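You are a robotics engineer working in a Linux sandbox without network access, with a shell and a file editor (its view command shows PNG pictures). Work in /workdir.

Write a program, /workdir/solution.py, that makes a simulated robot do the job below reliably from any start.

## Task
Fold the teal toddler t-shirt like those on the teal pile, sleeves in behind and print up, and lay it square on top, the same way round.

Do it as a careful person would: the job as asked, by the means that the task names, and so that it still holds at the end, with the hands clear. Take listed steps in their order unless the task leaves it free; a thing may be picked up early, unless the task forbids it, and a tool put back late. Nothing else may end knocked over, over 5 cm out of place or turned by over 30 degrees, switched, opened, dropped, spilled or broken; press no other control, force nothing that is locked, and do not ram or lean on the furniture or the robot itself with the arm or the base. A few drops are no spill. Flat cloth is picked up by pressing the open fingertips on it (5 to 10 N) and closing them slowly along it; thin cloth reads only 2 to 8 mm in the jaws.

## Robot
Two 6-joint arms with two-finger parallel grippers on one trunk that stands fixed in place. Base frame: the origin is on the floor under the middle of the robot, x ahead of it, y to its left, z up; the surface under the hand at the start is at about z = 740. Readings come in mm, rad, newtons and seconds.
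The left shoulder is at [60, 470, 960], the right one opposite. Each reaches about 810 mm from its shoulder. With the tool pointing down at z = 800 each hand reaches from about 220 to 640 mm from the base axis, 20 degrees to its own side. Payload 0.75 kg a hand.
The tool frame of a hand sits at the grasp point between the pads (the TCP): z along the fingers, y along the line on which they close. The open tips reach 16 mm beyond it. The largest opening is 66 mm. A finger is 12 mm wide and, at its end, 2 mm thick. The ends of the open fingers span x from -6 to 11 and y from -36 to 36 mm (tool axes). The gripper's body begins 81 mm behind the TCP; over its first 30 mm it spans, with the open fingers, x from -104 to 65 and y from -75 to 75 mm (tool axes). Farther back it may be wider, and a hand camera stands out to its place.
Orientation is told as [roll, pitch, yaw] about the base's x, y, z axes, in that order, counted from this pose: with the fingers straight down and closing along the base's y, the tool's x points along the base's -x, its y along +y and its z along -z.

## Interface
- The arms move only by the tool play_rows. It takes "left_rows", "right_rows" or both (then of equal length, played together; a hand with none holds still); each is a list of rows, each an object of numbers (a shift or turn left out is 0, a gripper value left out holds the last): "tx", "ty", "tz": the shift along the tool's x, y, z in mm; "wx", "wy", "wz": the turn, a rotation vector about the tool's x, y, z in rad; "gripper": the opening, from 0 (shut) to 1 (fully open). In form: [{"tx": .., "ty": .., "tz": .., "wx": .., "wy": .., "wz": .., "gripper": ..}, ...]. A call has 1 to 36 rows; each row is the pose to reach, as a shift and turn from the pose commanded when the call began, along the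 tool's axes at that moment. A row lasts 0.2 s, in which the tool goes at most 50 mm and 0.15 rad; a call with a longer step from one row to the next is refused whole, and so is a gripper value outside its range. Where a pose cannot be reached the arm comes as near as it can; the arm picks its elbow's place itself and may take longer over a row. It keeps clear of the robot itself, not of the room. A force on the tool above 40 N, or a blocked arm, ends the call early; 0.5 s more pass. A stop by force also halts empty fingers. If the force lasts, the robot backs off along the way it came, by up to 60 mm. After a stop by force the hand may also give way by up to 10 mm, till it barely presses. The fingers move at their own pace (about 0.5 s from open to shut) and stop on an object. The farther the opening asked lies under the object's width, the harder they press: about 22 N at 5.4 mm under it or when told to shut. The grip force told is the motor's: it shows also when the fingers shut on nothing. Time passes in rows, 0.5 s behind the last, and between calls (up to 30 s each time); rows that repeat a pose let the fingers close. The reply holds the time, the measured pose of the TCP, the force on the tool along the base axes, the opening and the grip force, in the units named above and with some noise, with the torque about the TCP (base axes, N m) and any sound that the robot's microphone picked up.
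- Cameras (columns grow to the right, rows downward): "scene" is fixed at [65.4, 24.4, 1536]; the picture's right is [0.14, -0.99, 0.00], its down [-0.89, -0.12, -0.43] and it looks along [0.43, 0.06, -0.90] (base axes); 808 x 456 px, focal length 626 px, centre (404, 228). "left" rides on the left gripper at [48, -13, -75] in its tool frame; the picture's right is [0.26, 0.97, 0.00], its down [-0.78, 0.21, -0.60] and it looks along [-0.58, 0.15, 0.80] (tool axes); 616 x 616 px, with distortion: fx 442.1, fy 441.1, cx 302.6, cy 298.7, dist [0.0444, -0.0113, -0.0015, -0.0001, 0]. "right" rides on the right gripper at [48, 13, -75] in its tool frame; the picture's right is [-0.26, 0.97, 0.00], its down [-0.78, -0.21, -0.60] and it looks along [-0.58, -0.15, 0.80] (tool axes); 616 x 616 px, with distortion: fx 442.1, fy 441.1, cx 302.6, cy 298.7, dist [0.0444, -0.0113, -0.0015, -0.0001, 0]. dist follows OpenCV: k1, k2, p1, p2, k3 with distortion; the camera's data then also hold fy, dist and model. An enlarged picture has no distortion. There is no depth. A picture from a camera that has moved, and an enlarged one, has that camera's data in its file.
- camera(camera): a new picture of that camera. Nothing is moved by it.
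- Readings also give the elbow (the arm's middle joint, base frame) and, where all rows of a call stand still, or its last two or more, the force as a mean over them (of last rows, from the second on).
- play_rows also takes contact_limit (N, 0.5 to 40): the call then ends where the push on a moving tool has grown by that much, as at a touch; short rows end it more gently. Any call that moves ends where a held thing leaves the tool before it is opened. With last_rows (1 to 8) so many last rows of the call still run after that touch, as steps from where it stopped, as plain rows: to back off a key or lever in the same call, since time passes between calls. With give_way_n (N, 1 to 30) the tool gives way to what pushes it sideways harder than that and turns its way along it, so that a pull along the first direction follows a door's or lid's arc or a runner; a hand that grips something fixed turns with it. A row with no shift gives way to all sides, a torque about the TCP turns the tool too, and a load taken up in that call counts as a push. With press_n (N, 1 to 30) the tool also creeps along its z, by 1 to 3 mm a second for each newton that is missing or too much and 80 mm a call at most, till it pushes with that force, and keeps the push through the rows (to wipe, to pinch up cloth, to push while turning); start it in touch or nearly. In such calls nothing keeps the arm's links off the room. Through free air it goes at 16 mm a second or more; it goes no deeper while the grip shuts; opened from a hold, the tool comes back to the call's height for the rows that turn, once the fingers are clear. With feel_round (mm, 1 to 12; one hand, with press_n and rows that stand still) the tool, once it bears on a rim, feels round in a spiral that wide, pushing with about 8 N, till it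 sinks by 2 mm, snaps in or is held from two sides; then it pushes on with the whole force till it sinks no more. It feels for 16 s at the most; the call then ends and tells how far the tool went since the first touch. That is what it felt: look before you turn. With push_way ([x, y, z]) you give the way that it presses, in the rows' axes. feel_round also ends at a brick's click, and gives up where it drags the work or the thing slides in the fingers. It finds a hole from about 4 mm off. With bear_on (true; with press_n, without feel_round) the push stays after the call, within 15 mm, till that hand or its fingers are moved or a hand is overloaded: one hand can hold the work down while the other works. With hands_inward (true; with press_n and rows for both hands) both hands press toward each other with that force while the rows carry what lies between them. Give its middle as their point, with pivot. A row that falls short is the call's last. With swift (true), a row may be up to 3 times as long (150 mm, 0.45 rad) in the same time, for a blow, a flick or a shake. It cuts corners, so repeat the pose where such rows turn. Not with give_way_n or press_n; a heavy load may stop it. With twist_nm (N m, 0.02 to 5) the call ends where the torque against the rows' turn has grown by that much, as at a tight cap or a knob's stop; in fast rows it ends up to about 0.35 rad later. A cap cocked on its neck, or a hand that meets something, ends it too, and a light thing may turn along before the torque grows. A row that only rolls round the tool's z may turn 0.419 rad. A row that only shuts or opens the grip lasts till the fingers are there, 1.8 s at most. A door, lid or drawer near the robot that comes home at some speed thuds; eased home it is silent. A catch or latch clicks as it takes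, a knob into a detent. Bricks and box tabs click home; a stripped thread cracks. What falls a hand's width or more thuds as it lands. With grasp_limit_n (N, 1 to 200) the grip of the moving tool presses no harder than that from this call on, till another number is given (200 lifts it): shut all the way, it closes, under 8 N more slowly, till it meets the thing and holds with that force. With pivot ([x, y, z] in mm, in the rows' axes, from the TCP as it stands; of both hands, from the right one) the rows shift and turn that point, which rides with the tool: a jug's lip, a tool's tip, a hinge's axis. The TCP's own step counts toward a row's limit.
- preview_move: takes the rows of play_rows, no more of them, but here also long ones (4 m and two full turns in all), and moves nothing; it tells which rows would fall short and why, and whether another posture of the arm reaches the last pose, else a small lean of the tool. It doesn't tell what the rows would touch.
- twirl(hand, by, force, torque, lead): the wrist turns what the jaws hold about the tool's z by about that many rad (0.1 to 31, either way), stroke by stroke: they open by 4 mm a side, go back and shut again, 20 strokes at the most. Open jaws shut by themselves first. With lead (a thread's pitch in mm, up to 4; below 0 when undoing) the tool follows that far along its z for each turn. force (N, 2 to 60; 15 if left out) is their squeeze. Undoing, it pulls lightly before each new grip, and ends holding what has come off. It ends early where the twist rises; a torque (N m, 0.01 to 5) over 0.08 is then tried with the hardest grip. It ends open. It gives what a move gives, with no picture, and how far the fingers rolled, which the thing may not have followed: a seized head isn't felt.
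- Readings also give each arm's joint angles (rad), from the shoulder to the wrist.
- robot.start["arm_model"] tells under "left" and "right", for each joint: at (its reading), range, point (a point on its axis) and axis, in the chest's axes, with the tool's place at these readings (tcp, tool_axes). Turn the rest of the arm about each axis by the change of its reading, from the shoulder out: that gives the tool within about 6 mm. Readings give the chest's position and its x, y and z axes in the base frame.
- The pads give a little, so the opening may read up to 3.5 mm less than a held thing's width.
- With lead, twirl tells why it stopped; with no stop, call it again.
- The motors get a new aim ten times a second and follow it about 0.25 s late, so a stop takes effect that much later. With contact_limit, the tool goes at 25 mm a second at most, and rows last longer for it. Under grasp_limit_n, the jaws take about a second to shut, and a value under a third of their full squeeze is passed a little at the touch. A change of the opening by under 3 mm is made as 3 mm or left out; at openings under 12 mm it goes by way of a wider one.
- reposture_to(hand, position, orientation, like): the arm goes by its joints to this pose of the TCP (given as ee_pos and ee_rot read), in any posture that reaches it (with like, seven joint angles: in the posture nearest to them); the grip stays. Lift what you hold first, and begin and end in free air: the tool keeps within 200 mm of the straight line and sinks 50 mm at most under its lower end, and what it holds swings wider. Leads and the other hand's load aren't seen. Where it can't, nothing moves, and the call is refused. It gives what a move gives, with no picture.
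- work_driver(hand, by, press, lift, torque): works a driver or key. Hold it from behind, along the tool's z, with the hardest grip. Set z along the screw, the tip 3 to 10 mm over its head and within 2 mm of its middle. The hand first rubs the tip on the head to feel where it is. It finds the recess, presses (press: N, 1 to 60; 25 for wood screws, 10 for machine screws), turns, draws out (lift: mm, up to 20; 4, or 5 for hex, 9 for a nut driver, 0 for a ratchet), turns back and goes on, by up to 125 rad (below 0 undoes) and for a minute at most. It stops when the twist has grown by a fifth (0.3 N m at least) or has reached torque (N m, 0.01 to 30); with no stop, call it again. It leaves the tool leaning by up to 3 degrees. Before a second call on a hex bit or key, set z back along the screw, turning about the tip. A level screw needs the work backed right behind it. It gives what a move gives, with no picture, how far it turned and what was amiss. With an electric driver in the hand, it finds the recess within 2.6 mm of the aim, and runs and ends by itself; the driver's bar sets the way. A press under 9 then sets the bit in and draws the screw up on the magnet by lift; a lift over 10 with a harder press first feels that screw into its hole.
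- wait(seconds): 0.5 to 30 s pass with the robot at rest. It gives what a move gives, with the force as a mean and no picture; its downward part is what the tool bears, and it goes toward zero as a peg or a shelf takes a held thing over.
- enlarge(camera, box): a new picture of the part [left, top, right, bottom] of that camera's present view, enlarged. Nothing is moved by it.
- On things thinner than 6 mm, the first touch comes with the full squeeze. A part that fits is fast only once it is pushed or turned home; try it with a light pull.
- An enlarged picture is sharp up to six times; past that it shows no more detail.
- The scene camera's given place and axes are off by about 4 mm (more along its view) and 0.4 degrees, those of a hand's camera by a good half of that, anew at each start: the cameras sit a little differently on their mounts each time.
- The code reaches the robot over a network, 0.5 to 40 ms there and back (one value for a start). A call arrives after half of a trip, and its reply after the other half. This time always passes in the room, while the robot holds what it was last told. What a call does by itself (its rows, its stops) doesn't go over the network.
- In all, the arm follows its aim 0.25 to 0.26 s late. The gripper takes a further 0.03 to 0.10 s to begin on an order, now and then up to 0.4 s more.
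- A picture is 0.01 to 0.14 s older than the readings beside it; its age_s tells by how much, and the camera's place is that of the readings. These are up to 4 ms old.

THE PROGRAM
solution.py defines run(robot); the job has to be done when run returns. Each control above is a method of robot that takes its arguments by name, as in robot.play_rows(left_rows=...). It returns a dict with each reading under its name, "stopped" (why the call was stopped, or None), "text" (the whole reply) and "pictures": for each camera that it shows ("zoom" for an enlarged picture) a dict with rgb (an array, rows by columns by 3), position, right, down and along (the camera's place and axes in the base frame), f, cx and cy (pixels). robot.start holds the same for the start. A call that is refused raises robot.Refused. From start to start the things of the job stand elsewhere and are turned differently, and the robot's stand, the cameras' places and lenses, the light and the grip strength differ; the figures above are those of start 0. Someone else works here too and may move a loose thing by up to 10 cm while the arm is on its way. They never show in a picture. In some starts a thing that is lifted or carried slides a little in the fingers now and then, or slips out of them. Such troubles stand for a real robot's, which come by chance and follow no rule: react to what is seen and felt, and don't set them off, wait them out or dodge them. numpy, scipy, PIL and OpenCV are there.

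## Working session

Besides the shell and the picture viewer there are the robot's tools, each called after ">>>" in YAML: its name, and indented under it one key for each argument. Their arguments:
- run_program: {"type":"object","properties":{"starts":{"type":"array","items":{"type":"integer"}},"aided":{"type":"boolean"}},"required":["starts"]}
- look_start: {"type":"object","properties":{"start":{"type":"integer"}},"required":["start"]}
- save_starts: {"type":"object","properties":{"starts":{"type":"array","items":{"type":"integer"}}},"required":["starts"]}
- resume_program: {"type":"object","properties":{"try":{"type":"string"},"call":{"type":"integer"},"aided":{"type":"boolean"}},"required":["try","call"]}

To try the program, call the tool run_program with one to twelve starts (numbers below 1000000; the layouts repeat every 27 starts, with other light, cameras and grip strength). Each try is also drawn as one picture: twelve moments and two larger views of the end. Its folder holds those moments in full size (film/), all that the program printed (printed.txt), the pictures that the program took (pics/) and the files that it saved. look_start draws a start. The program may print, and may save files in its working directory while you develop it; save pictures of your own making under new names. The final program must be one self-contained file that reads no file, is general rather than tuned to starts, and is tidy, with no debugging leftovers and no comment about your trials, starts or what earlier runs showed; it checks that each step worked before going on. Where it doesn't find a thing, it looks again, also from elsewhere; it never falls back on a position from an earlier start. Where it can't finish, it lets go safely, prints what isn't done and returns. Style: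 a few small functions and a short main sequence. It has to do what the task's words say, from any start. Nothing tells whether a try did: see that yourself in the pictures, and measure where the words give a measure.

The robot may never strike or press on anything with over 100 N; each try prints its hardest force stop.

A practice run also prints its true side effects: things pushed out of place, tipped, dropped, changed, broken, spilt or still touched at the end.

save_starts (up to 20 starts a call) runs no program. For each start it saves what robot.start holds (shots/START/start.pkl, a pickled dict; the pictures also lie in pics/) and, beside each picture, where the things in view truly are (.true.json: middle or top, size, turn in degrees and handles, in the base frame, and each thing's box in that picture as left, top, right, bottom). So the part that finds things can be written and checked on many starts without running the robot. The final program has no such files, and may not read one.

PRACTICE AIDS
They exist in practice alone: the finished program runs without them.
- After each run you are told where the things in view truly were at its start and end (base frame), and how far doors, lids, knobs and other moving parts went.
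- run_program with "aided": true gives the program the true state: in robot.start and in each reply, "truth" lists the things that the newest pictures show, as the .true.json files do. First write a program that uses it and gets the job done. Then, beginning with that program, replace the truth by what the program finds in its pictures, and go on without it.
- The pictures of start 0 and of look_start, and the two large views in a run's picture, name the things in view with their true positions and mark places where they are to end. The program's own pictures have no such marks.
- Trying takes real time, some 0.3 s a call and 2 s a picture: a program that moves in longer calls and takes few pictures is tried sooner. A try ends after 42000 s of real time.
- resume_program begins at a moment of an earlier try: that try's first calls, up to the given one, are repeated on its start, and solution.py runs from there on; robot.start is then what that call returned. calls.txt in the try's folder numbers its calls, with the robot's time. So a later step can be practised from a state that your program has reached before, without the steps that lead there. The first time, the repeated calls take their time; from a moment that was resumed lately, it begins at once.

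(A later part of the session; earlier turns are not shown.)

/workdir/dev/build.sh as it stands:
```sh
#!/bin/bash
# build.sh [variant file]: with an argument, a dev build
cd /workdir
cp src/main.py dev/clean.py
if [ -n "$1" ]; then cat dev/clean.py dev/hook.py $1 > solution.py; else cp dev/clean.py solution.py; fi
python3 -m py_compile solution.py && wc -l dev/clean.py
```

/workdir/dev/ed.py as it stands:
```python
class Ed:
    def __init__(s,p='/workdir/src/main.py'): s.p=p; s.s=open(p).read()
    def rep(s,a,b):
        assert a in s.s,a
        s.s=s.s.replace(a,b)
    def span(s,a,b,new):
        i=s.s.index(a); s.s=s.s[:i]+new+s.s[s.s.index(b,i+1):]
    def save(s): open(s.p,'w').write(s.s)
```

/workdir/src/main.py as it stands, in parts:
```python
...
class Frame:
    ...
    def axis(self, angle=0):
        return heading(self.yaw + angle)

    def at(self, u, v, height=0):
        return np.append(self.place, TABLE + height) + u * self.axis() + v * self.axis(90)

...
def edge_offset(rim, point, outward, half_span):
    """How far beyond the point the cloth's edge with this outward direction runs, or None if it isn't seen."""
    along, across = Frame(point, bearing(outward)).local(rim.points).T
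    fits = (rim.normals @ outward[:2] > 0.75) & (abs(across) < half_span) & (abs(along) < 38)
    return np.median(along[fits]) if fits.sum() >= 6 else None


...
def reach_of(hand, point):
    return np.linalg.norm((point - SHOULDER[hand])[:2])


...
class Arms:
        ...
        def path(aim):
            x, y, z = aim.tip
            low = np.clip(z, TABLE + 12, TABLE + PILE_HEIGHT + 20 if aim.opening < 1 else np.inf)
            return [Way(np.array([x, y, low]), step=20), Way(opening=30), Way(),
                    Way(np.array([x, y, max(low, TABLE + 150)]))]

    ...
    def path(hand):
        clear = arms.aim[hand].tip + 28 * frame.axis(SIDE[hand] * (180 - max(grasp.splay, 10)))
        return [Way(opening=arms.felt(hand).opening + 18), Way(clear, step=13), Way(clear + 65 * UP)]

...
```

```bash
cd /workdir; sleep 2; timeout 560 python3 dev/dry2.py 2>&1 | tail -40
```

```text
0 262 {'left plate': (10.2, '101lay_on_pile.release'), 'right plate': (13.6, '101lay_on_pile.release')}
1 250 {'left plate': (13.6, '94lay_on_pile.release'), 'right plate': (13.6, '94lay_on_pile.release')}
2 245 {'left plate': (6.1, '91lay_on_pile.release')}
3 261 {'left plate': (13.6, '98lay_on_pile.release'), 'right plate': (2.8, '135put_back.push.push_pile')}
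4 251 {'left plate': (13.0, '94lay_on_pile.release'), 'right plate': (13.6, '94lay_on_pile.release')}
5 250 {'left plate': (6.1, '94lay_on_pile.release')}
6 251 {'left plate': (6.1, '93lay_on_pile.release')}
7 280 {'left plate': (6.1, '114lay_on_pile.release')}
8 246 {'left plate': (10.6, '91lay_on_pile.release'), 'right plate': (13.6, '91lay_on_pile.release'), 'right table': (14.2, '63meet_pile.bring.slide')}
9 265 {'left plate': (6.1, '103lay_on_pile.release')}
10 248 {'left plate': (6.1, '92lay_on_pile.release')}
11 248 {'left plate': (6.1, '92lay_on_pile.release')}
12 253 {'left plate': (9.3, '95lay_on_pile.release'), 'right plate': (13.6, '95lay_on_pile.release')}
13 251 {'left plate': (13.6, '94lay_on_pile.release'), 'right plate': (13.6, '94lay_on_pile.release')}
20 256 {'left plate': (6.1, '97lay_on_pile.release'), 'right plate': (9.4, '115put_back.push.push_pile')}
21 262 {'left plate': (13.6, '101lay_on_pile.release'), 'right plate': (13.6, '101lay_on_pile.release'), 'right table': (14.9, '16centre.bring.slide')}
22 259 {'left plate': (6.1, '96lay_on_pile.release')}
23 263 {'left plate': (7.1, '102lay_on_pile.release')}
```

```bash
cd /workdir; python3 - <<'E'
import sys; sys.path.insert(0,'dev')
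from ed import Ed
e=Ed()
e.rep('''        cells, cloth, bare = self.grid[::3, ::3].reshape(-1, 3), self.cloth[::3, ::3].ravel(), self.bare[::3, ::3].ravel()
''','''        cells = self.grid[::3, ::3].reshape(-1, 3)
        cloth, bare = self.cloth[::3, ::3].ravel(), self.bare[::3, ::3].ravel()
''')
e.rep('''        u, v = grip[0], side * grip[1]
        while u > shape.outline[0, 0] + 30 and max(reach_of(hand, frame.at(u, v)) for frame in (found.frame, goal)) > 655:
''','''        u, v, ends = grip[0], side * grip[1], (found.frame, goal)
        while u > shape.outline[0, 0] + 30 and max(reach_of(hand, end.at(u, v)) for end in ends) > 655:
''')
e.rep('''    left, right = (edge_offset(rim, expected.at(u + 30, side * 84), expected.axis(side * 90), 25) or 0 for side in (1, -1))
''','''    left, right = (edge_offset(rim, expected.at(u + 30, side * 84), expected.axis(side * 90), 25) or 0
                   for side in (1, -1))
''')
e.save()
E
dev/build.sh; awk 'length>120' solution.py; ONLY=0 timeout 500 python3 dev/dry2.py | tail -3; cp src/main.py dev/main_041.py; diff solution.py src/main.py && echo same
```

```text
891 dev/clean.py
21 262 {'left plate': (13.6, '101lay_on_pile.release'), 'right plate': (13.6, '101lay_on_pile.release'), 'right table': (14.9, '16centre.bring.slide')}
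22 259 {'left plate': (6.1, '96lay_on_pile.release')}
23 263 {'left plate': (7.1, '102lay_on_pile.release')}
same
```

>>> run_program:
  starts: [14,15,16,17,18,19,20,21,22,23,24,25]
  aided: false

```text
start 14: the program ran to its end; ended at 280 s after 182 calls; force stops 0; side effects: none; picture: runs/041_start14/film.png
truly, at the start (base frame, mm): teal toddler t-shirt middle [438.0, 70.0, 742.0], its own corners (two of the hem, then the upper outer ends) [[281.0, -130.0, 742.0], [199.0, 159.0, 742.0], [472.0, 319.0, 743.0], [598.0, -124.0, 743.0]], the middle of its top edge [611.0, 119.0, 742.0], 100% lying open; folded teal t-shirt middle [394.0, -319.0, 770.0], turned -113.0 degrees; folded teal t-shirt middle [396.0, -317.0, 750.0], turned -116.0 degrees
truly, at the end (base frame, mm): teal toddler t-shirt middle [385.0, -311.0, 792.0], its own corners (two of the hem, then the upper outer ends) [[465.0, -308.0, 789.0], [446.0, -376.0, 790.0], [378.0, -328.0, 786.0], [389.0, -261.0, 788.0]], the middle of its top edge [480.0, -349.0, 782.0], 30% lying open; folded teal t-shirt middle [403.0, -326.0, 770.0], turned -113.0 degrees; folded teal t-shirt middle [404.0, -326.0, 750.0], turned -115.0 degrees

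start 15: the program ran to its end; ended at 288 s after 195 calls; force stops 0; side effects: none; picture: runs/041_start15/film.png
truly, at the start (base frame, mm): teal toddler t-shirt middle [438.0, 12.0, 742.0], its own corners (two of the hem, then the upper outer ends) [[234.0, -140.0, 742.0], [232.0, 162.0, 743.0], [538.0, 243.0, 743.0], [540.0, -218.0, 743.0]], the middle of its top edge [618.0, 13.0, 742.0], 100% lying open; folded teal t-shirt middle [339.0, -398.0, 770.0], turned -101.0 degrees; folded teal t-shirt middle [344.0, -394.0, 750.0], turned -104.0 degrees
truly, at the end (base frame, mm): teal toddler t-shirt middle [345.0, -388.0, 792.0], its own corners (two of the hem, then the upper outer ends) [[434.0, -384.0, 789.0], [411.0, -451.0, 789.0], [330.0, -422.0, 786.0], [325.0, -358.0, 788.0]], the middle of its top edge [442.0, -412.0, 786.0], 31% lying open; folded teal t-shirt middle [365.0, -385.0, 770.0], turned -102.0 degrees; folded teal t-shirt middle [368.0, -387.0, 750.0], turned -102.0 degrees

start 16: the program ran to its end; ended at 301 s after 199 calls; force stops 0; side effects: none; picture: runs/041_start16/film.png
truly, at the start (base frame, mm): teal toddler t-shirt middle [422.0, 110.0, 742.0], its own corners (two of the hem, then the upper outer ends) [[264.0, -88.0, 742.0], [185.0, 202.0, 743.0], [460.0, 359.0, 743.0], [580.0, -85.0, 743.0]], the middle of its top edge [596.0, 157.0, 742.0], 100% lying open; folded teal t-shirt middle [357.0, -259.0, 770.0], turned -67.0 degrees; folded teal t-shirt middle [359.0, -248.0, 750.0], turned -69.0 degrees
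truly, at the end (base frame, mm): teal toddler t-shirt middle [349.0, -276.0, 792.0], its own corners (two of the hem, then the upper outer ends) [[431.0, -230.0, 790.0], [442.0, -295.0, 789.0], [348.0, -320.0, 790.0], [320.0, -260.0, 785.0]], the middle of its top edge [439.0, -248.0, 788.0], 30% lying open; folded teal t-shirt middle [363.0, -277.0, 770.0], turned -74.0 degrees; folded teal t-shirt middle [368.0, -271.0, 750.0], turned -73.0 degrees

start 17: the program ran to its end; ended at 295 s after 196 calls; force stops 0; side effects: none; picture: runs/041_start17/film.png
truly, at the start (base frame, mm): teal toddler t-shirt middle [436.0, -52.0, 742.0], its own corners (two of the hem, then the upper outer ends) [[275.0, -249.0, 742.0], [200.0, 43.0, 743.0], [476.0, 196.0, 743.0], [591.0, -250.0, 743.0]], the middle of its top edge [610.0, -7.0, 742.0], 100% lying open; folded teal t-shirt middle [356.0, -478.0, 770.0], turned -64.0 degrees; folded teal t-shirt middle [358.0, -469.0, 750.0], turned -66.0 degrees
truly, at the end (base frame, mm): teal toddler t-shirt middle [358.0, -475.0, 793.0], its own corners (two of the hem, then the upper outer ends) [[426.0, -414.0, 789.0], [446.0, -479.0, 790.0], [369.0, -511.0, 790.0], [322.0, -445.0, 789.0]], the middle of its top edge [445.0, -436.0, 788.0], 30% lying open; folded teal t-shirt middle [369.0, -468.0, 770.0], turned -66.0 degrees; folded teal t-shirt middle [370.0, -465.0, 750.0], turned -67.0 degrees

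start 18: the program ran to its end; ended at 283 s after 187 calls; force stops 0; side effects: none; picture: runs/041_start18/film.png
truly, at the start (base frame, mm): teal toddler t-shirt middle [407.0, -26.0, 742.0], its own corners (two of the hem, then the upper outer ends) [[192.0, -162.0, 742.0], [213.0, 138.0, 743.0], [524.0, 196.0, 743.0], [492.0, -263.0, 743.0]], the middle of its top edge [586.0, -39.0, 742.0], 100% lying open; folded teal t-shirt middle [385.0, -397.0, 770.0], turned -110.0 degrees; folded teal t-shirt middle [388.0, -395.0, 750.0], turned -113.0 degrees
truly, at the end (base frame, mm): teal toddler t-shirt middle [385.0, -405.0, 793.0], its own corners (two of the hem, then the upper outer ends) [[481.0, -421.0, 790.0], [433.0, -459.0, 790.0], [363.0, -460.0, 797.0], [372.0, -348.0, 790.0]], the middle of its top edge [468.0, -439.0, 787.0], 30% lying open; folded teal t-shirt middle [390.0, -402.0, 770.0], turned -113.0 degrees; folded teal t-shirt middle [392.0, -407.0, 750.0], turned -113.0 degrees

start 19: the program ran to its end; ended at 360 s after 239 calls; force stops 3, the hardest at 46 N; side effects: none; picture: runs/041_start19/film.png
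truly, at the start (base frame, mm): teal toddler t-shirt middle [442.0, 53.0, 742.0], its own corners (two of the hem, then the upper outer ends) [[237.0, -98.0, 742.0], [236.0, 203.0, 743.0], [542.0, 284.0, 743.0], [544.0, -177.0, 743.0]], the middle of its top edge [622.0, 54.0, 742.0], 100% lying open; folded teal t-shirt middle [437.0, -449.0, 770.0], turned -104.0 degrees; folded teal t-shirt middle [441.0, -446.0, 750.0], turned -107.0 degrees
truly, at the end (base frame, mm): teal toddler t-shirt middle [662.0, 62.0, 753.0], its own corners (two of the hem, then the upper outer ends) [[756.0, 86.0, 750.0], [740.0, 19.0, 749.0], [637.0, 12.0, 749.0], [626.0, 92.0, 746.0]], the middle of its top edge [758.0, 53.0, 752.0], 26% lying open; folded teal t-shirt middle [435.0, -456.0, 770.0], turned -99.0 degrees; folded teal t-shirt middle [429.0, -453.0, 750.0], turned -99.0 degrees
The shirt is not folded neatly on the pile: stopped in row 5 (right hand): the force on the tool passed its limit at 44 N (the readings are from after the stop); the commanded pose is now the measured one

start 20: the program ran to its end; ended at 373 s after 254 calls; force stops 0; side effects: pressed pile was pushed out of place; picture: runs/041_start20/film.png
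truly, at the start (base frame, mm): teal toddler t-shirt middle [461.0, -88.0, 742.0], its own corners (two of the hem, then the upper outer ends) [[233.0, -201.0, 742.0], [285.0, 96.0, 742.0], [600.0, 122.0, 743.0], [521.0, -332.0, 743.0]], the middle of its top edge [638.0, -119.0, 742.0], 100% lying open; folded teal t-shirt middle [522.0, -499.0, 770.0], turned -56.0 degrees; folded teal t-shirt middle [522.0, -495.0, 750.0], turned -59.0 degrees
truly, at the end (base frame, mm): teal toddler t-shirt middle [529.0, -505.0, 791.0], its own corners (two of the hem, then the upper outer ends) [[573.0, -558.0, 789.0], [526.0, -583.0, 789.0], [527.0, -528.0, 785.0], [550.0, -482.0, 785.0]], the middle of its top edge [592.0, -587.0, 783.0], 31% lying open; folded teal t-shirt middle [553.0, -512.0, 770.0], turned -145.0 degrees; folded teal t-shirt middle [536.0, -500.0, 750.0], turned -147.0 degrees

start 21: the program ran to its end; ended at 281 s after 182 calls; force stops 0; side effects: none; picture: runs/041_start21/film.png
truly, at the start (base frame, mm): teal toddler t-shirt middle [429.0, 65.0, 742.0], its own corners (two of the hem, then the upper outer ends) [[231.0, -95.0, 742.0], [217.0, 206.0, 743.0], [519.0, 300.0, 743.0], [541.0, -160.0, 743.0]], the middle of its top edge [609.0, 74.0, 742.0], 100% lying open; folded teal t-shirt middle [334.0, -344.0, 770.0], turned -104.0 degrees; folded teal t-shirt middle [338.0, -341.0, 750.0], turned -106.0 degrees
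truly, at the end (base frame, mm): teal toddler t-shirt middle [323.0, -342.0, 792.0], its own corners (two of the hem, then the upper outer ends) [[421.0, -334.0, 790.0], [403.0, -377.0, 790.0], [298.0, -366.0, 790.0], [321.0, -276.0, 796.0]], the middle of its top edge [411.0, -377.0, 792.0], 31% lying open; folded teal t-shirt middle [337.0, -334.0, 770.0], turned -108.0 degrees; folded teal t-shirt middle [340.0, -337.0, 750.0], turned -107.0 degrees

start 22: the program ran to its end; ended at 292 s after 194 calls; force stops 0; side effects: none; picture: runs/041_start22/film.png
truly, at the start (base frame, mm): teal toddler t-shirt middle [416.0, 67.0, 742.0], its own corners (two of the hem, then the upper outer ends) [[196.0, -62.0, 742.0], [228.0, 238.0, 742.0], [540.0, 285.0, 743.0], [492.0, -173.0, 743.0]], the middle of its top edge [595.0, 48.0, 742.0], 100% lying open; folded teal t-shirt middle [330.0, -363.0, 770.0], turned -97.0 degrees; folded teal t-shirt middle [334.0, -359.0, 750.0], turned -100.0 degrees
truly, at the end (base frame, mm): teal toddler t-shirt middle [323.0, -369.0, 792.0], its own corners (two of the hem, then the upper outer ends) [[412.0, -362.0, 789.0], [397.0, -408.0, 790.0], [318.0, -394.0, 790.0], [295.0, -354.0, 786.0]], the middle of its top edge [415.0, -383.0, 788.0], 29% lying open; folded teal t-shirt middle [343.0, -365.0, 770.0], turned -101.0 degrees; folded teal t-shirt middle [349.0, -368.0, 750.0], turned -100.0 degrees

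start 23: the program ran to its end; ended at 289 s after 192 calls; force stops 0; side effects: none; picture: runs/041_start23/film.png
truly, at the start (base frame, mm): teal toddler t-shirt middle [432.0, 3.0, 742.0], its own corners (two of the hem, then the upper outer ends) [[242.0, -166.0, 742.0], [213.0, 134.0, 743.0], [510.0, 242.0, 743.0], [554.0, -216.0, 743.0]], the middle of its top edge [611.0, 21.0, 742.0], 100% lying open
truly, at the end (base frame, mm): teal toddler t-shirt middle [477.0, -442.0, 792.0], its own corners (two of the hem, then the upper outer ends) [[554.0, -396.0, 790.0], [576.0, -460.0, 790.0], [486.0, -453.0, 785.0], [428.0, -415.0, 791.0]], the middle of its top edge [571.0, -412.0, 787.0], 30% lying open; folded teal t-shirt middle [481.0, -432.0, 770.0], turned -70.0 degrees; folded teal t-shirt middle [488.0, -427.0, 750.0], turned -70.0 degrees

start 24: the program ran to its end; ended at 383 s after 244 calls; force stops 2, the hardest at 40 N; side effects: none; picture: runs/041_start24/film.png
truly, at the start (base frame, mm): teal toddler t-shirt middle [412.0, 22.0, 742.0], its own corners (two of the hem, then the upper outer ends) [[196.0, -113.0, 742.0], [219.0, 187.0, 743.0], [530.0, 244.0, 743.0], [495.0, -216.0, 743.0]], the middle of its top edge [591.0, 8.0, 742.0], 100% lying open; folded teal t-shirt middle [365.0, -409.0, 770.0], turned -111.0 degrees; folded teal t-shirt middle [369.0, -407.0, 750.0], turned -114.0 degrees
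truly, at the end (base frame, mm): teal toddler t-shirt middle [373.0, -394.0, 792.0], its own corners (two of the hem, then the upper outer ends) [[484.0, -411.0, 787.0], [446.0, -470.0, 793.0], [342.0, -414.0, 790.0], [358.0, -349.0, 786.0]], the middle of its top edge [455.0, -409.0, 791.0], 32% lying open; folded teal t-shirt middle [376.0, -393.0, 770.0], turned -111.0 degrees; folded teal t-shirt middle [389.0, -399.0, 750.0], turned -112.0 degrees

start 25: the program ran to its end; ended at 280 s after 186 calls; force stops 0; side effects: none; picture: runs/041_start25/film.png
truly, at the start (base frame, mm): teal toddler t-shirt middle [409.0, 21.0, 742.0], its own corners (two of the hem, then the upper outer ends) [[213.0, -141.0, 742.0], [195.0, 159.0, 742.0], [496.0, 257.0, 743.0], [523.0, -203.0, 743.0]], the middle of its top edge [589.0, 32.0, 742.0], 100% lying open; folded teal t-shirt middle [425.0, -366.0, 770.0], turned -91.0 degrees; folded teal t-shirt middle [431.0, -361.0, 750.0], turned -94.0 degrees
truly, at the end (base frame, mm): teal toddler t-shirt middle [421.0, -379.0, 792.0], its own corners (two of the hem, then the upper outer ends) [[504.0, -360.0, 790.0], [500.0, -412.0, 790.0], [437.0, -361.0, 799.0], [421.0, -339.0, 791.0]], the middle of its top edge [519.0, -389.0, 786.0], 29% lying open; folded teal t-shirt middle [436.0, -373.0, 770.0], turned -94.0 degrees; folded teal t-shirt middle [443.0, -374.0, 750.0], turned -94.0 degrees
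```

```bash
cd /workdir; ls runs/041_start19 runs/041_start19/film; ls runs/041_start19/pics | tr '\n' ' '; echo; cut -c1-220 runs/041_start19/calls.txt | tail -90
```

```text
runs/041_start19:
calls.txt
film
film.png
pics
printed.txt
solution.py

runs/041_start19/film:
00_0s.png
01_23s.png
02_61s.png
03_84s.png
04_104s.png
05_136s.png
06_169s.png
07_202s.png
08_222s.png
09_244s.png
10_298s.png
11_360s.png
000_left.json 000_left.png 000_right.json 000_right.png 000_scene.json 000_scene.png 002_scene.json 002_scene.png 004_right.json 004_right.png 006_right.json 006_right.png 009_scene.json 009_scene.png 011_scene.json 011_scene.png 016_scene.json 016_scene.png 017_scene.json 017_scene.png 019_scene.json 019_scene.png 024_scene.json 024_scene.png 025_scene.json 025_scene.png 027_scene.json 027_scene.png 028_left.json 028_left.png 035_scene.json 035_scene.png 036_scene.json 036_scene.png 038_scene.json 038_scene.png 039_left.json 039_left.png 048_scene.json 048_scene.png 049_scene.json 049_scene.png 051_scene.json 051_scene.png 052_right.json 052_right.png 059_scene.json 059_scene.png 060_scene.json 060_scene.png 062_scene.json 062_scene.png 063_right.json 063_right.png 071_scene.json 071_scene.png 072_scene.json 072_scene.png 074_scene.json 074_scene.png 079_scene.json 079_scene.png 080_scene.json 080_scene.png 082_scene.json 082_scene.png 083_left.json 083_left.png 084_right.json 084_right.png 089_scene.json 089_scene.png 095_scene.json 095_scene.png 097_scene.json 097_scene.png 102_scene.json 102_scene.png 104_scene.json 104_scene.png 109_scene.json 109_scene.png 111_scene.json 111_scene.png 116_scene.json 116_scene.png 117_scene.json 117_scene.png 119_scene.json 119_scene.png 123_scene.json 123_scene.png 125_right.json 125_right.png 152_scene.json 152_scene.png 153_scene.json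 153_scene.png 165_scene.json 165_scene.png 166_scene.json 166_scene.png 168_scene.json 168_scene.png 173_scene.json 173_scene.png 175_scene.json 175_scene.png 179_scene.json 179_scene.png 181_scene.json 181_scene.png 185_scene.json 185_scene.png 205_right.json 205_right.png 227_right.json 227_right.png 235_right.json 235_right.png 237_right.json 237_right.png 251_right.json 251_right.png 262_right.json 262_right.png 
150 227.1 s play_rows
151 228.8 s play_rows
152 231.7 s play_rows
153 234.4 s play_rows
154 234.4 s camera
155 237.4 s play_rows
156 237.4 s camera
157 238.9 s play_rows
158 241.2 s play_rows
159 243.6 s play_rows
160 243.6 s camera
161 246.6 s play_rows
162 246.6 s camera
163 248.1 s play_rows
164 250.1 s play_rows
165 252.9 s play_rows
166 252.9 s camera
167 253.8 s play_rows
168 260.4 s play_rows
169 261.8 s play_rows
170 262.6 s play_rows
171 263.5 s play_rows
172 264.4 s play_rows
173 265.3 s play_rows
174 266.3 s play_rows
175 267.7 s play_rows
176 268.6 s play_rows
177 269.8 s play_rows
178 270.7 s play_rows
179 271.6 s play_rows
180 272.6 s play_rows
181 276.8 s play_rows
182 280.1 s play_rows
183 282.6 s play_rows
184 282.6 s camera
185 283.5 s play_rows
186 288.8 s play_rows
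187 289.8 s play_rows
188 290.7 s play_rows
189 291.6 s play_rows
190 292.6 s play_rows
191 293.5 s play_rows
192 294.4 s play_rows
193 295.4 s play_rows
194 296.3 s play_rows
195 297.2 s play_rows
196 298.1 s play_rows
197 299.1 s play_rows
198 300.0 s play_rows
199 301.0 s play_rows
200 301.9 s play_rows
201 302.8 s play_rows
202 303.8 s play_rows
203 308.3 s play_rows
204 309.8 s play_rows
205 309.9 s camera
206 310.7 s play_rows
207 314.8 s play_rows
208 315.8 s play_rows
209 318.1 s play_rows
210 321.1 s play_rows
211 324.2 s play_rows
212 324.2 s camera
213 325.3 s play_rows
214 325.3 s camera
215 326.1 s play_rows
216 330.3 s play_rows
217 331.2 s play_rows
218 332.1 s play_rows
219 333.0 s play_rows
220 333.9 s play_rows
221 334.6 s play_rows
222 335.8 s play_rows
223 336.9 s play_rows
224 338.0 s play_rows
225 340.6 s play_rows
226 342.1 s play_rows
227 342.1 s camera
228 343.0 s play_rows
229 346.9 s play_rows
230 347.6 s play_rows
231 348.6 s play_rows
232 349.3 s play_rows
233 350.6 s play_rows
234 351.8 s play_rows
235 354.3 s play_rows
236 355.8 s play_rows
237 355.9 s camera
238 357.5 s play_rows
239 360.0 s play_rows
```

View /workdir/runs/041_start19/film.png

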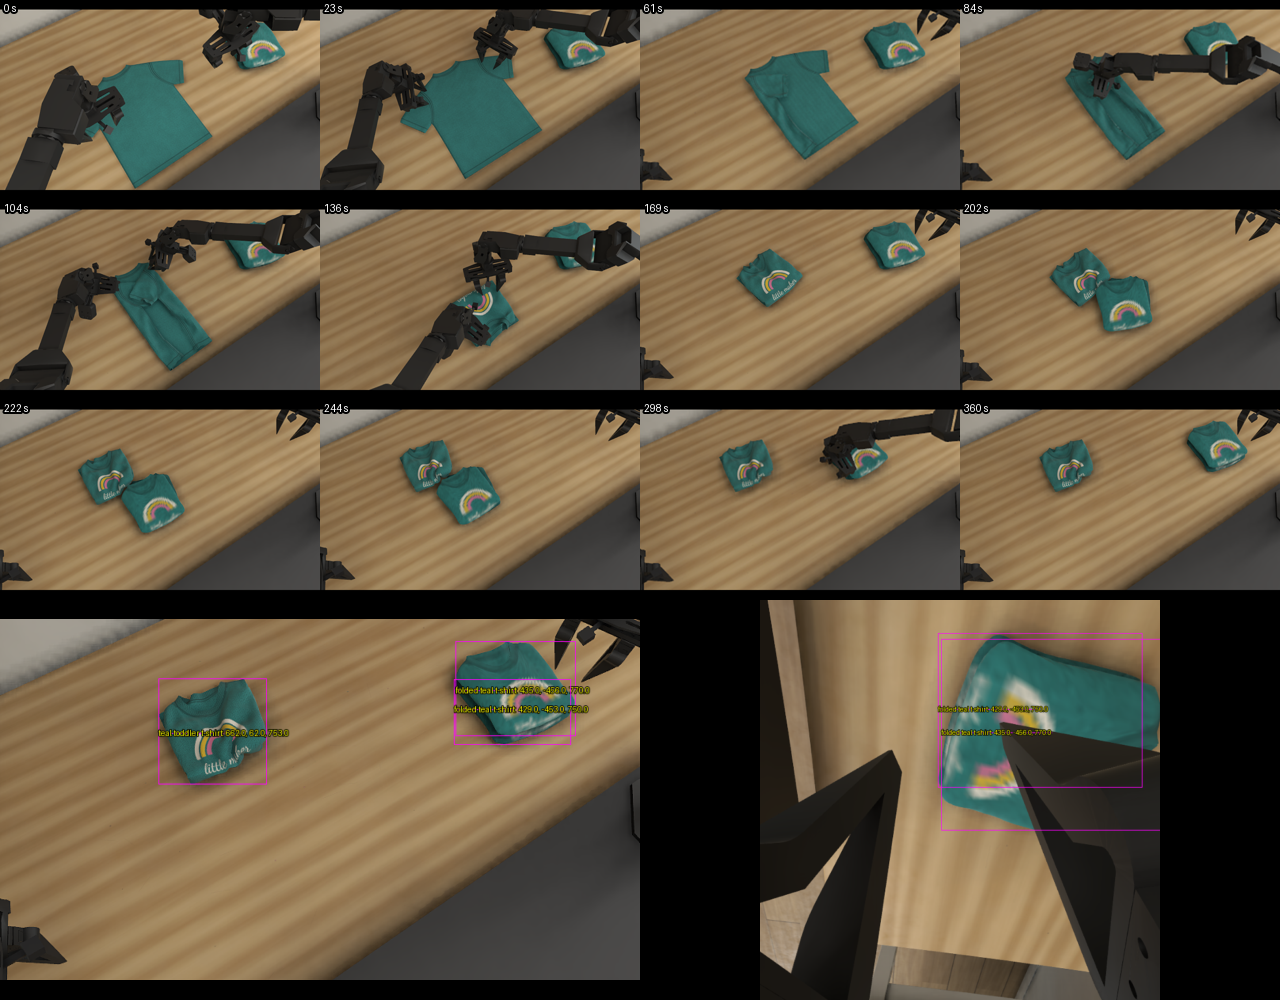

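View /workdir/runs/041_start20/film.png

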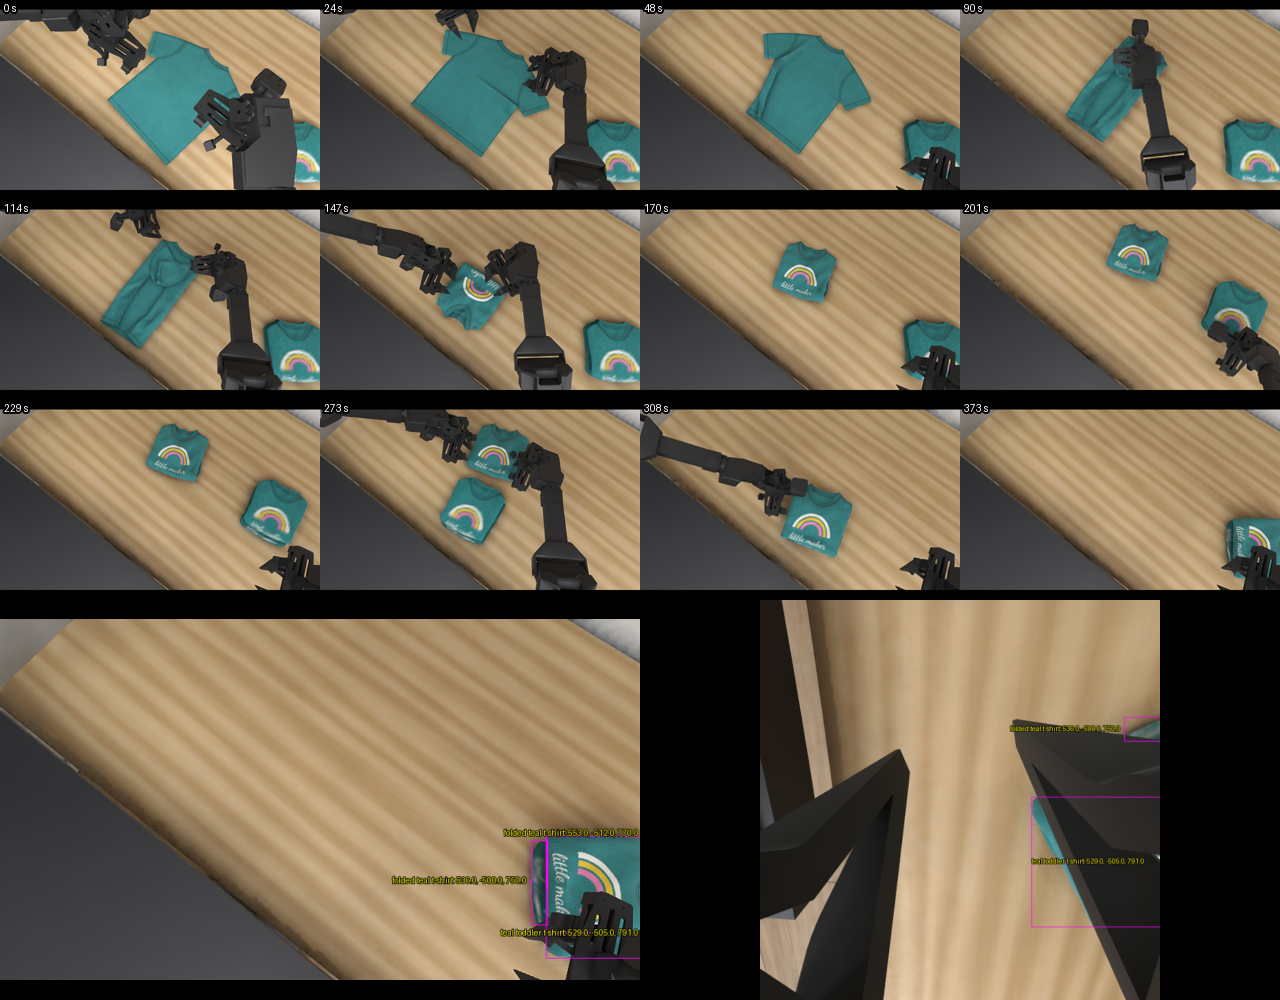

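```bash
cd /workdir; cat runs/041_start19/pics/125_right.json | head -50 | tr -d '\n '; echo; cat dev/hook.py; cat dev/v1.py; cat dev/g.py; ls dev; cat dev/dry2.py
```

```text
{"position":[400.3,-419.7,995.4],"right":[0.5072,0.8565,-0.0953],"down":[0.8518,-0.4814,0.2067],"along":[0.1312,-0.186,-0.9737],"f":442.1,"cx":302.6,"cy":298.7,"fy":441.1,"dist":[0.0444,-0.0113,-0.0015,-0.0001,0],"model":"radial","age_s":0.043}


# ======== dev hook
import os as _os, sys as _sys, pickle as _pickle, traceback as _tb
def _log(*a):
    with open('log.txt','a') as f: print(*a,file=f)
def _where():
    f=_sys._getframe(2); n=[]
    while f:
        c=f.f_code.co_name
        if c not in('attempt','run','_run','move','play','picture','fold_and_stack','fold','views','closely','meet_pile','take','<module>') and f.f_globals is globals() and c[0] not in '<_': n.append(c)
        f=f.f_back
    return '.'.join(n[::-1])
class _Proxy:
    def __init__(s,r): s.r=r; s.start=r.start; s.Refused=r.Refused; s.n=0; s.last=r.start; s.arms=None
    def keep(s,r,cam,name):
        pic=r['pictures'][cam]; cv2.imwrite(name+'.png',pic['rgb'][:,:,::-1])
        _pickle.dump({**{k:v for k,v in {**s.last,**r}.items() if k!='pictures'},'cam':'scene' if cam=='zoom' else cam,'pic':{k:v for k,v in pic.items() if k!='rgb'}},open(name+'.pkl','wb'))
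    def camera(s,camera):
        r=s.r.camera(camera=camera); s.n+=1; w=_where(); s.keep(r,camera,'%03d_%s_%s'%(s.n,camera[0],w)); s.truth=r.get('truth',[])
        if camera=='scene': s.scene={k:np.asarray(v) for k,v in r['pictures']['scene'].items()}
        _log(f'#{s.n} pic {camera} {w}',*[f"{t['name'][:6]}:{t['centre']},{t.get('yaw')}" +(f" c={t['own_corners'][:2]} n={t['neck']}" if 'neck' in t else '') for t in s.truth if camera=='scene' or 'spot' in w])
        return r
    def snap(s,w,cams=('scene',)):
        for cam in cams:
            r=s.r.camera(camera=cam); s.n+=1; s.keep(r,cam,'%03d_%s_snap.%s'%(s.n,cam[0],w))
            if cam=='scene': _log(f'#{s.n} snap',*[f"c={t['own_corners'][:2]} n={t['neck']}" for t in r.get('truth',[]) if 'neck' in t])
    def zoom(s,name,c,half=150,z=770):
        P=np.array([[c[0]+i*half,c[1]+j*half,z] for i in(-1,1) for j in(-1,1)]); uv=np.stack(project(s.scene,P),-1)
        lo=np.maximum(uv.min(0),0); hi=np.minimum(uv.max(0),[808,456])
        r=s.r.enlarge(camera='scene',box=[int(lo[0]),int(lo[1]),int(hi[0]),int(hi[1])]); s.n+=1; s.keep(r,'zoom',name)
    def play_rows(s,**kw):
        r=s.last=s.r.play_rows(**kw); s.n+=1; s.hands=[k[:-5] for k in kw if k.endswith('_rows')]; return r
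    def __getattr__(s,k):
        def f(**kw):
            s.n+=1; r=getattr(s.r,k)(**kw); _log(f'#{s.n} {k}',r['stopped'],r['text'][:200] if k!='wait' else ''); return r
        return f
_play=Arms.play
def _logged_play(s,plan,*a,**k):
    try: _play(s,plan,*a,**k)
    finally:
        l=s.reading; w=_where()
        if not w.endswith('park') or l['stopped']:
            _log(f"#{s.robot.n} t={l['clock']:.1f} {w}",*[f"{h[0].upper()} {np.round(p.tip).astype(int)} e={np.round(s.felt(h).tip-p.tip).astype(int)} F={np.round(l[h+'_contact_force']).astype(int)} g={l[h+'_finger_gap']}/{l[h+'_gripper_force']:.0f}" for h,p in plan[-1].items()],l['stopped'] or '',' | '.join(x for x in l['text'].split('\n') if 'short' in x or 'sound' in x.lower())[:200])
    if w.split('.')[0] in SNAP and w.endswith('pinch') and list(plan[-1].values())[0].opening==0: s.robot.snap(w,('left','right'))
Arms.play=_logged_play
SNAP=('fold_in_half','lay_on_pile'); CAMS=('scene',)
_find=find; _match=Plan.match; _q=[None]
def _logged_match(s,*a):
    r=_match(s,*a); _q[0]=np.round(r,2); return r
Plan.match=_logged_match
def find(picture,shape,expected,*a):
    _q[0]=None; f=_find(picture,shape,expected,*a)
    _log('   find',shape.name,_q[0],'exp',expected.place.round(),round(expected.yaw),'->',f and f'{f.frame.place.round()} {f.frame.yaw:.1f} size {(np.ptp(shape.outline,axis=0)*f.scale).round()}')
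    return f
_edge=edge_offset
def edge_offset(*a,**k):
    r=_edge(*a,**k); _log('   edge',r if r is None else round(r,1)); return r
_init=Trouble.__init__
def _trouble(s,*a): _init(s,*a); _log('TROUBLE',_where(),*a)
Trouble.__init__=_trouble
def _after(name,where):
    f=globals()[name]
    def _g(arms,*a):
        r=f(arms,*a); arms.robot.zoom(name,where(r,*a)); return r
    globals()[name]=_g
_fold=fold
def fold(arms,shirt,before,after,*a):
    r=_fold(arms,shirt,before,after,*a)
    if after is STRIP: arms.robot.zoom('strip',r.at(-90,0),210)
    return r
_after('fold_in_half',lambda r,*a:r.place); _after('meet_pile',lambda r,*a:r.place); _after('lay_on_pile',lambda r,b,p:p.frame.place)
_carry=carry
def carry(arms,grasp,stops):
    w=_sys._getframe(1).f_code.co_name
    k=int(np.argmax([s.height for s in stops]))+1 if w=="lay_on_pile" else 3
    if len(stops)>4 and SPLIT: _carry(arms,grasp,stops[:k]); arms.robot.snap(w+".mid"); stops=stops[k:]
    _carry(arms,grasp,stops)
    if stops[-1].height<60: arms.robot.snap(w+'.end')
SPLIT=True
_top=print_top
def print_top(*a):
    r=_top(*a); _log('   top',r if r is None else r.round()); return r
_motif=Plan.motif
def _logged_motif(s,*a):
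    r=_motif(s,*a); _log('   motif',len(r)); return r
Plan.motif=_logged_motif
_run=run
def run(robot):
    n=int(_os.getcwd().split('start')[-1].split('_')[0]); globals()['RUN']=int(_os.path.basename(_os.getcwd()).split('_')[0]); globals().update(VARIANT(n)); _log('variant',VARIANT(n))
    try: _run(_Proxy(robot))
    except Exception: _log(_tb.format_exc()[-900:])
def VARIANT(n): return {}
_push=push_pile
def push_pile(arms,hand,start,goal,back):
    _log('   push',hand,start.place.round(),round(start.yaw),'->',goal.place.round(),round(goal.yaw)); return _push(arms,hand,start,goal,back)
_ppush=Pile.push
def _snap_push(s,arms,goal,hand="right"):
    _ppush(s,arms,goal,hand)
    if s.shape is FULL_PILE:
        arms.park()
        arms.robot.snap('after_push'); 
Pile.push=_snap_push
"""g.py RUN starts|all patterns cols size [half]  (pattern may end in :k for the k-th match, :* for all)"""
import sys; sys.path.insert(0,'/workdir/dev')
from vis import *
import os,glob
def tile(run,n,size,half):
    if n is None: return np.zeros((size,size,3),np.uint8)
    r,p=shot(run,n); p={**p,**{k:np.array(p[k],float) for k in('position','right','down','along')}}
    if r['cam']=='scene':
        t=[t for t in r.get('truth',[]) if 'toddler' in t['name']]
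        x,y,z=t[0]['centre'] if t else (400,0,748)
        im=top(p,min(z,792),(x+half,x-half),(y+half,y-half),2*half/size)
    else: im=p['rgb'][::-1,::-1]
    im=cv2.resize(np.ascontiguousarray(im),(size,size),interpolation=cv2.INTER_AREA)
    cv2.putText(im,run.split('start')[-1]+' '+n[:26],(3,12),0,0.4,(255,255,0),1)
    return im
a=sys.argv
if a[2]=='all': runs=sorted([os.path.basename(d) for i in a[1].split(',') for d in glob.glob(f'/workdir/runs/{i}_start*')],key=lambda s:int(s.split('start')[-1]))
else: runs=[f'{i}_start{s}' for i in a[1].split(',') for s in a[2].split(',') if os.path.exists(f'/workdir/runs/{i}_start{s}')]
cols=int(a[4]); size=int(a[5]); half=int(a[6]) if len(a)>6 else 150; ims=[]
for r in runs:
    for pat in a[3].split(','):
        pat,_,k=pat.partition(':'); m=sorted(os.path.basename(f)[:-4] for f in glob.glob(f'/workdir/runs/{r}/{pat}.pkl'))
        if k=='*': ims+=[tile(r,n,size,half) for n in m]
        else:
            k=int(k or -1); ims.append(tile(r,m[k] if -len(m)<=k<len(m) else None,size,half))
while len(ims)%cols: ims.append(np.zeros_like(ims[0]))
save(np.vstack([np.hstack(ims[i:i+cols]) for i in range(0,len(ims),cols)]))
a1.py
a2.py
a3.py
b1.py
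build.sh
c1.py
c2.py
c3.py
c_arms_028.py
cal1.pkl
cal1.py
cal2.py
clean.py
cover.py
d_steps_028.py
d_steps_M.py
d_steps_N.py
d_steps_open.py
dry.py
dry2.py
dry3.py
e1.py
e10.py
e11.py
e12.py
e13.py
e14.py
e2.py
e3.py
e4.py
e5.py
e6.py
e7.py
e8.py
e9.py
ed.py
edit36.py
edit37.py
edit37b.py
fin.py
g.py
grid.py
hook.py
kin.py
l1.py
lib.py
lib2.py
main_028.py
main_029.py
main_031.py
main_032.py
main_033.py
main_034.py
main_035.py
main_036.py
main_037.py
main_038.py
main_039.py
main_040.py
main_041.py
mont.py
o1.py
o2.py
o3.py
o4.py
old
p1.py
p2.py
raw.py
t1.py
t2.py
t3.py
t4.py
t5.py
t6.py
tpl.py
u1.py
v1.py
v2.py
view1.py
vis.py
import sys; sys.path.insert(0,'/workdir/dev')
from kin import Check
exec(open('/workdir/dev/clean.py').read())
import pickle
L={0:(236,116,-8,377,-301,-14),1:(228,58,2,320,-409,-4),2:(249,50,-2,424,-363,11),3:(230,-40,-4,339,-520,29),4:(237,18,3,357,-430,-2),5:(234,72,-6,454,-430,9),6:(210,6,-9,439,-407,28),7:(260,71,18,421,-275,32),8:(218,102,-11,368,-359,4),9:(248,148,-22,463,-377,20),10:(252,-24,20,440,-383,16),11:(232,106,3,446,-387,-6),12:(214,-91,11,394,-474,-3),13:(255,14,0,333,-415,15),
 20:(260,5,-22,470,-520,-20),21:(260,75,22,340,-270,-20),22:(262,-140,22,470,-500,32),23:(255,220,-22,400,-290,0)}
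def where():
    f=sys._getframe(2); n=[]
    while f:
        c=f.f_code.co_name
        if c not in('attempt','run','move','play','fold_and_stack') and c[0]!='<': n.append(c)
        f=f.f_back
    return '.'.join(n[::-1])
class R:
    Refused=KeyError
    def __init__(s,k): s.start=pickle.load(open(f'/workdir/shots/{k%14}/start.pkl','rb'))
def play(s,plan):
    w=where(); S.t+=.5+.2*len(plan); S.n+=1
    for ways in plan:
        for h,q in ways.items():
            r=row(s.aim[h],q); assert np.linalg.norm([r['tx'],r['ty'],r['tz']])<50 and np.linalg.norm([r['wx'],r['wy'],r['wz']])<.15
        s.aim.update(ways); [S.c.note(h+' lean',-np.degrees(np.arccos(min(1,-a.axes[2,2])))+40,f'{S.n}{w}') for h,a in ways.items()]; S.c.row({h:(a.tip,a.axes) for h,a in s.aim.items()},f'{S.n}{w}')
_felt=Arms.felt; Arms.felt=lambda s,h:s.aim[h]._replace(tip=s.aim[h].tip+(6 if s.aim[h].tip[2]<740 else -14)*UP,opening=max(s.aim[h].opening,3)) if hasattr(s,'aim') else _felt(s,h)
Arms.play=play; Arms.picture=lambda s,c:None; Arms.lag=lambda s,h:np.array([0,0,-10. if s.aim[h].tip[2]<748 else 0])
Arms.pressing=lambda s,h:12; check_held=lambda *a:None; edge_offset=lambda *a:0; find_collar=lambda *a:None
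class Plan:
    def __init__(s,*a): pass
    def rim(s): pass
    def match(s,*a): return 1,1
def find(p,shape,e,*a):
    if shape in(PILE,FULL_PILE) if 0 else shape.name.startswith('pile'):
        if not S.p: e=Frame(S.l[3:5],S.l[5]); S.p=1
    elif not S.s: e=Frame(Frame(S.l[:2],S.l[2]).at(287,0),S.l[2]); S.s=1
    return Found(shape,e,np.ones(2),1,Rim(np.zeros((1,2)),None))
print_top=lambda *a:np.array([33.,0])
class S: pass
ALL=0; ONLY=None
for a in sys.argv[1:]: exec(a)
for k,l in L.items():
    if ONLY is not None and k!=ONLY: continue
    S.l=l; S.t=S.n=S.p=S.s=0; S.c=Check(); run(R(k))
    print(k,round(S.t),{k:v for k,v in S.c.worst.items() if v[0]<(15 if 'table' in k or 'plate' in k else 14 if 'q5min' in k else 2 if 'q2' in k else 4.7)})
if ALL: print(S.c.worst)
```

```bash
cd /workdir; for s in 19 20 24; do echo == $s; ls runs/041_start$s/pics/*.png | xargs -n1 basename | tr '\n' ' '; echo; grep camera runs/041_start$s/calls.txt | awk '{printf "%s@%s ",$1,$2}'; echo; done
```

```text
== 19
000_left.png 000_right.png 000_scene.png 002_scene.png 004_right.png 006_right.png 009_scene.png 011_scene.png 016_scene.png 017_scene.png 019_scene.png 024_scene.png 025_scene.png 027_scene.png 028_left.png 035_scene.png 036_scene.png 038_scene.png 039_left.png 048_scene.png 049_scene.png 051_scene.png 052_right.png 059_scene.png 060_scene.png 062_scene.png 063_right.png 071_scene.png 072_scene.png 074_scene.png 079_scene.png 080_scene.png 082_scene.png 083_left.png 084_right.png 089_scene.png 095_scene.png 097_scene.png 102_scene.png 104_scene.png 109_scene.png 111_scene.png 116_scene.png 117_scene.png 119_scene.png 123_scene.png 125_right.png 152_scene.png 153_scene.png 165_scene.png 166_scene.png 168_scene.png 173_scene.png 175_scene.png 179_scene.png 181_scene.png 185_scene.png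 205_right.png 227_right.png 235_right.png 237_right.png 251_right.png 262_right.png 
2@2.4 4@5.5 6@7.2 8@9.2 10@12.2 14@18.8 15@19.4 17@22.6 21@29.2 22@29.8 24@33.0 25@33.2 31@42.7 32@43.5 34@46.4 35@46.5 42@60.6 43@61.0 45@64.1 46@64.1 52@74.2 53@74.5 55@77.3 56@77.4 62@90.1 63@90.9 65@94.1 69@100.7 70@101.1 72@104.3 73@104.4 74@104.4 78@111.0 83@121.9 85@124.9 89@132.8 91@135.8 95@145.0 97@148.1 101@157.5 102@157.8 104@160.7 108@168.9 110@171.2 134@201.5 135@201.7 146@221.4 147@221.6 149@225.1 154@234.4 156@237.4 160@243.6 162@246.6 166@252.9 184@282.6 205@309.9 212@324.2 214@325.3 227@342.1 237@355.9 
== 20
000_left.png 000_right.png 000_scene.png 002_scene.png 004_right.png 007_right.png 009_scene.png 011_scene.png 016_scene.png 017_scene.png 019_scene.png 024_scene.png 025_scene.png 027_scene.png 028_left.png 038_scene.png 039_scene.png 041_scene.png 042_left.png 051_scene.png 052_scene.png 054_scene.png 055_right.png 065_scene.png 066_scene.png 068_scene.png 069_right.png 077_scene.png 078_scene.png 080_scene.png 085_scene.png 086_scene.png 088_scene.png 089_left.png 090_right.png 096_scene.png 102_scene.png 104_scene.png 109_scene.png 111_scene.png 116_scene.png 118_scene.png 123_scene.png 124_scene.png 126_scene.png 130_scene.png 132_right.png 164_scene.png 166_scene.png 168_right.png 172_scene.png 174_right.png 176_right.png 178_right.png 205_scene.png 206_scene.png 207_scene.png 209_scene.png 210_left.png 211_right.png 217_scene.png 222_scene.png 223_scene.png 241_right.png 265_right.png 278_right.png 
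2@2.4 4@5.5 6@7.8 8@9.6 10@12.8 14@20.1 15@20.6 17@24.0 21@31.7 22@32.3 24@35.6 25@35.7 33@47.2 34@47.8 36@50.6 37@50.7 44@64.3 45@65.1 47@68.3 48@68.5 56@80.0 57@80.7 59@83.6 60@83.8 66@100.6 67@101.1 69@104.4 73@110.7 74@111.2 76@114.4 77@114.5 78@114.6 83@122.1 88@133.2 90@136.2 94@144.2 96@147.2 100@157.3 102@160.6 106@169.8 107@170.1 109@173.0 113@180.9 115@182.9 144@219.1 146@220.0 148@223.2 152@229.1 154@232.2 156@234.8 158@236.8 183@269.9 184@270.0 185@270.2 187@273.1 188@273.2 189@273.3 195@284.7 200@291.8 201@292.0 218@319.6 240@350.9 252@369.4 
== 24
000_left.png 000_right.png 000_scene.png 002_scene.png 004_right.png 006_right.png 009_scene.png 011_scene.png 016_scene.png 017_scene.png 019_scene.png 024_scene.png 025_scene.png 027_scene.png 028_left.png 038_scene.png 039_scene.png 041_scene.png 042_left.png 051_scene.png 052_scene.png 054_scene.png 055_right.png 064_scene.png 065_scene.png 067_scene.png 068_right.png 076_scene.png 077_scene.png 079_scene.png 084_scene.png 085_scene.png 087_scene.png 088_left.png 089_right.png 094_scene.png 100_scene.png 102_scene.png 106_scene.png 108_scene.png 113_scene.png 115_scene.png 120_scene.png 121_scene.png 123_scene.png 127_scene.png 129_right.png 156_scene.png 157_scene.png 169_scene.png 170_scene.png 172_scene.png 177_scene.png 179_scene.png 184_scene.png 186_scene.png 190_scene.png 192_scene.png 196_scene.png 198_scene.png 202_scene.png 203_scene.png 204_scene.png 206_scene.png 207_left.png 208_right.png 216_scene.png 221_scene.png 222_scene.png 241_right.png 265_right.png 
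2@2.4 4@5.4 6@7.1 8@9.2 10@12.1 14@18.1 15@19.0 17@22.1 21@28.7 22@29.3 24@32.6 25@32.8 33@44.7 34@45.2 36@48.1 37@48.3 44@66.6 45@67.0 47@70.3 48@70.4 55@85.4 56@86.1 58@89.0 59@89.1 65@106.5 66@107.0 68@110.2 72@117.3 73@117.7 75@121.0 76@121.0 77@121.1 81@127.5 86@138.4 88@141.3 92@148.5 94@151.5 98@161.1 100@164.1 104@173.8 105@174.0 107@177.1 111@184.7 113@187.0 137@217.2 138@217.4 149@236.7 150@236.9 152@240.0 157@248.2 159@251.4 164@264.4 166@267.9 170@276.6 172@280.0 176@286.8 178@290.2 182@296.5 183@296.6 184@296.8 186@300.2 187@300.2 188@300.3 196@314.4 201@321.6 202@321.8 220@350.4 242@379.7 
```

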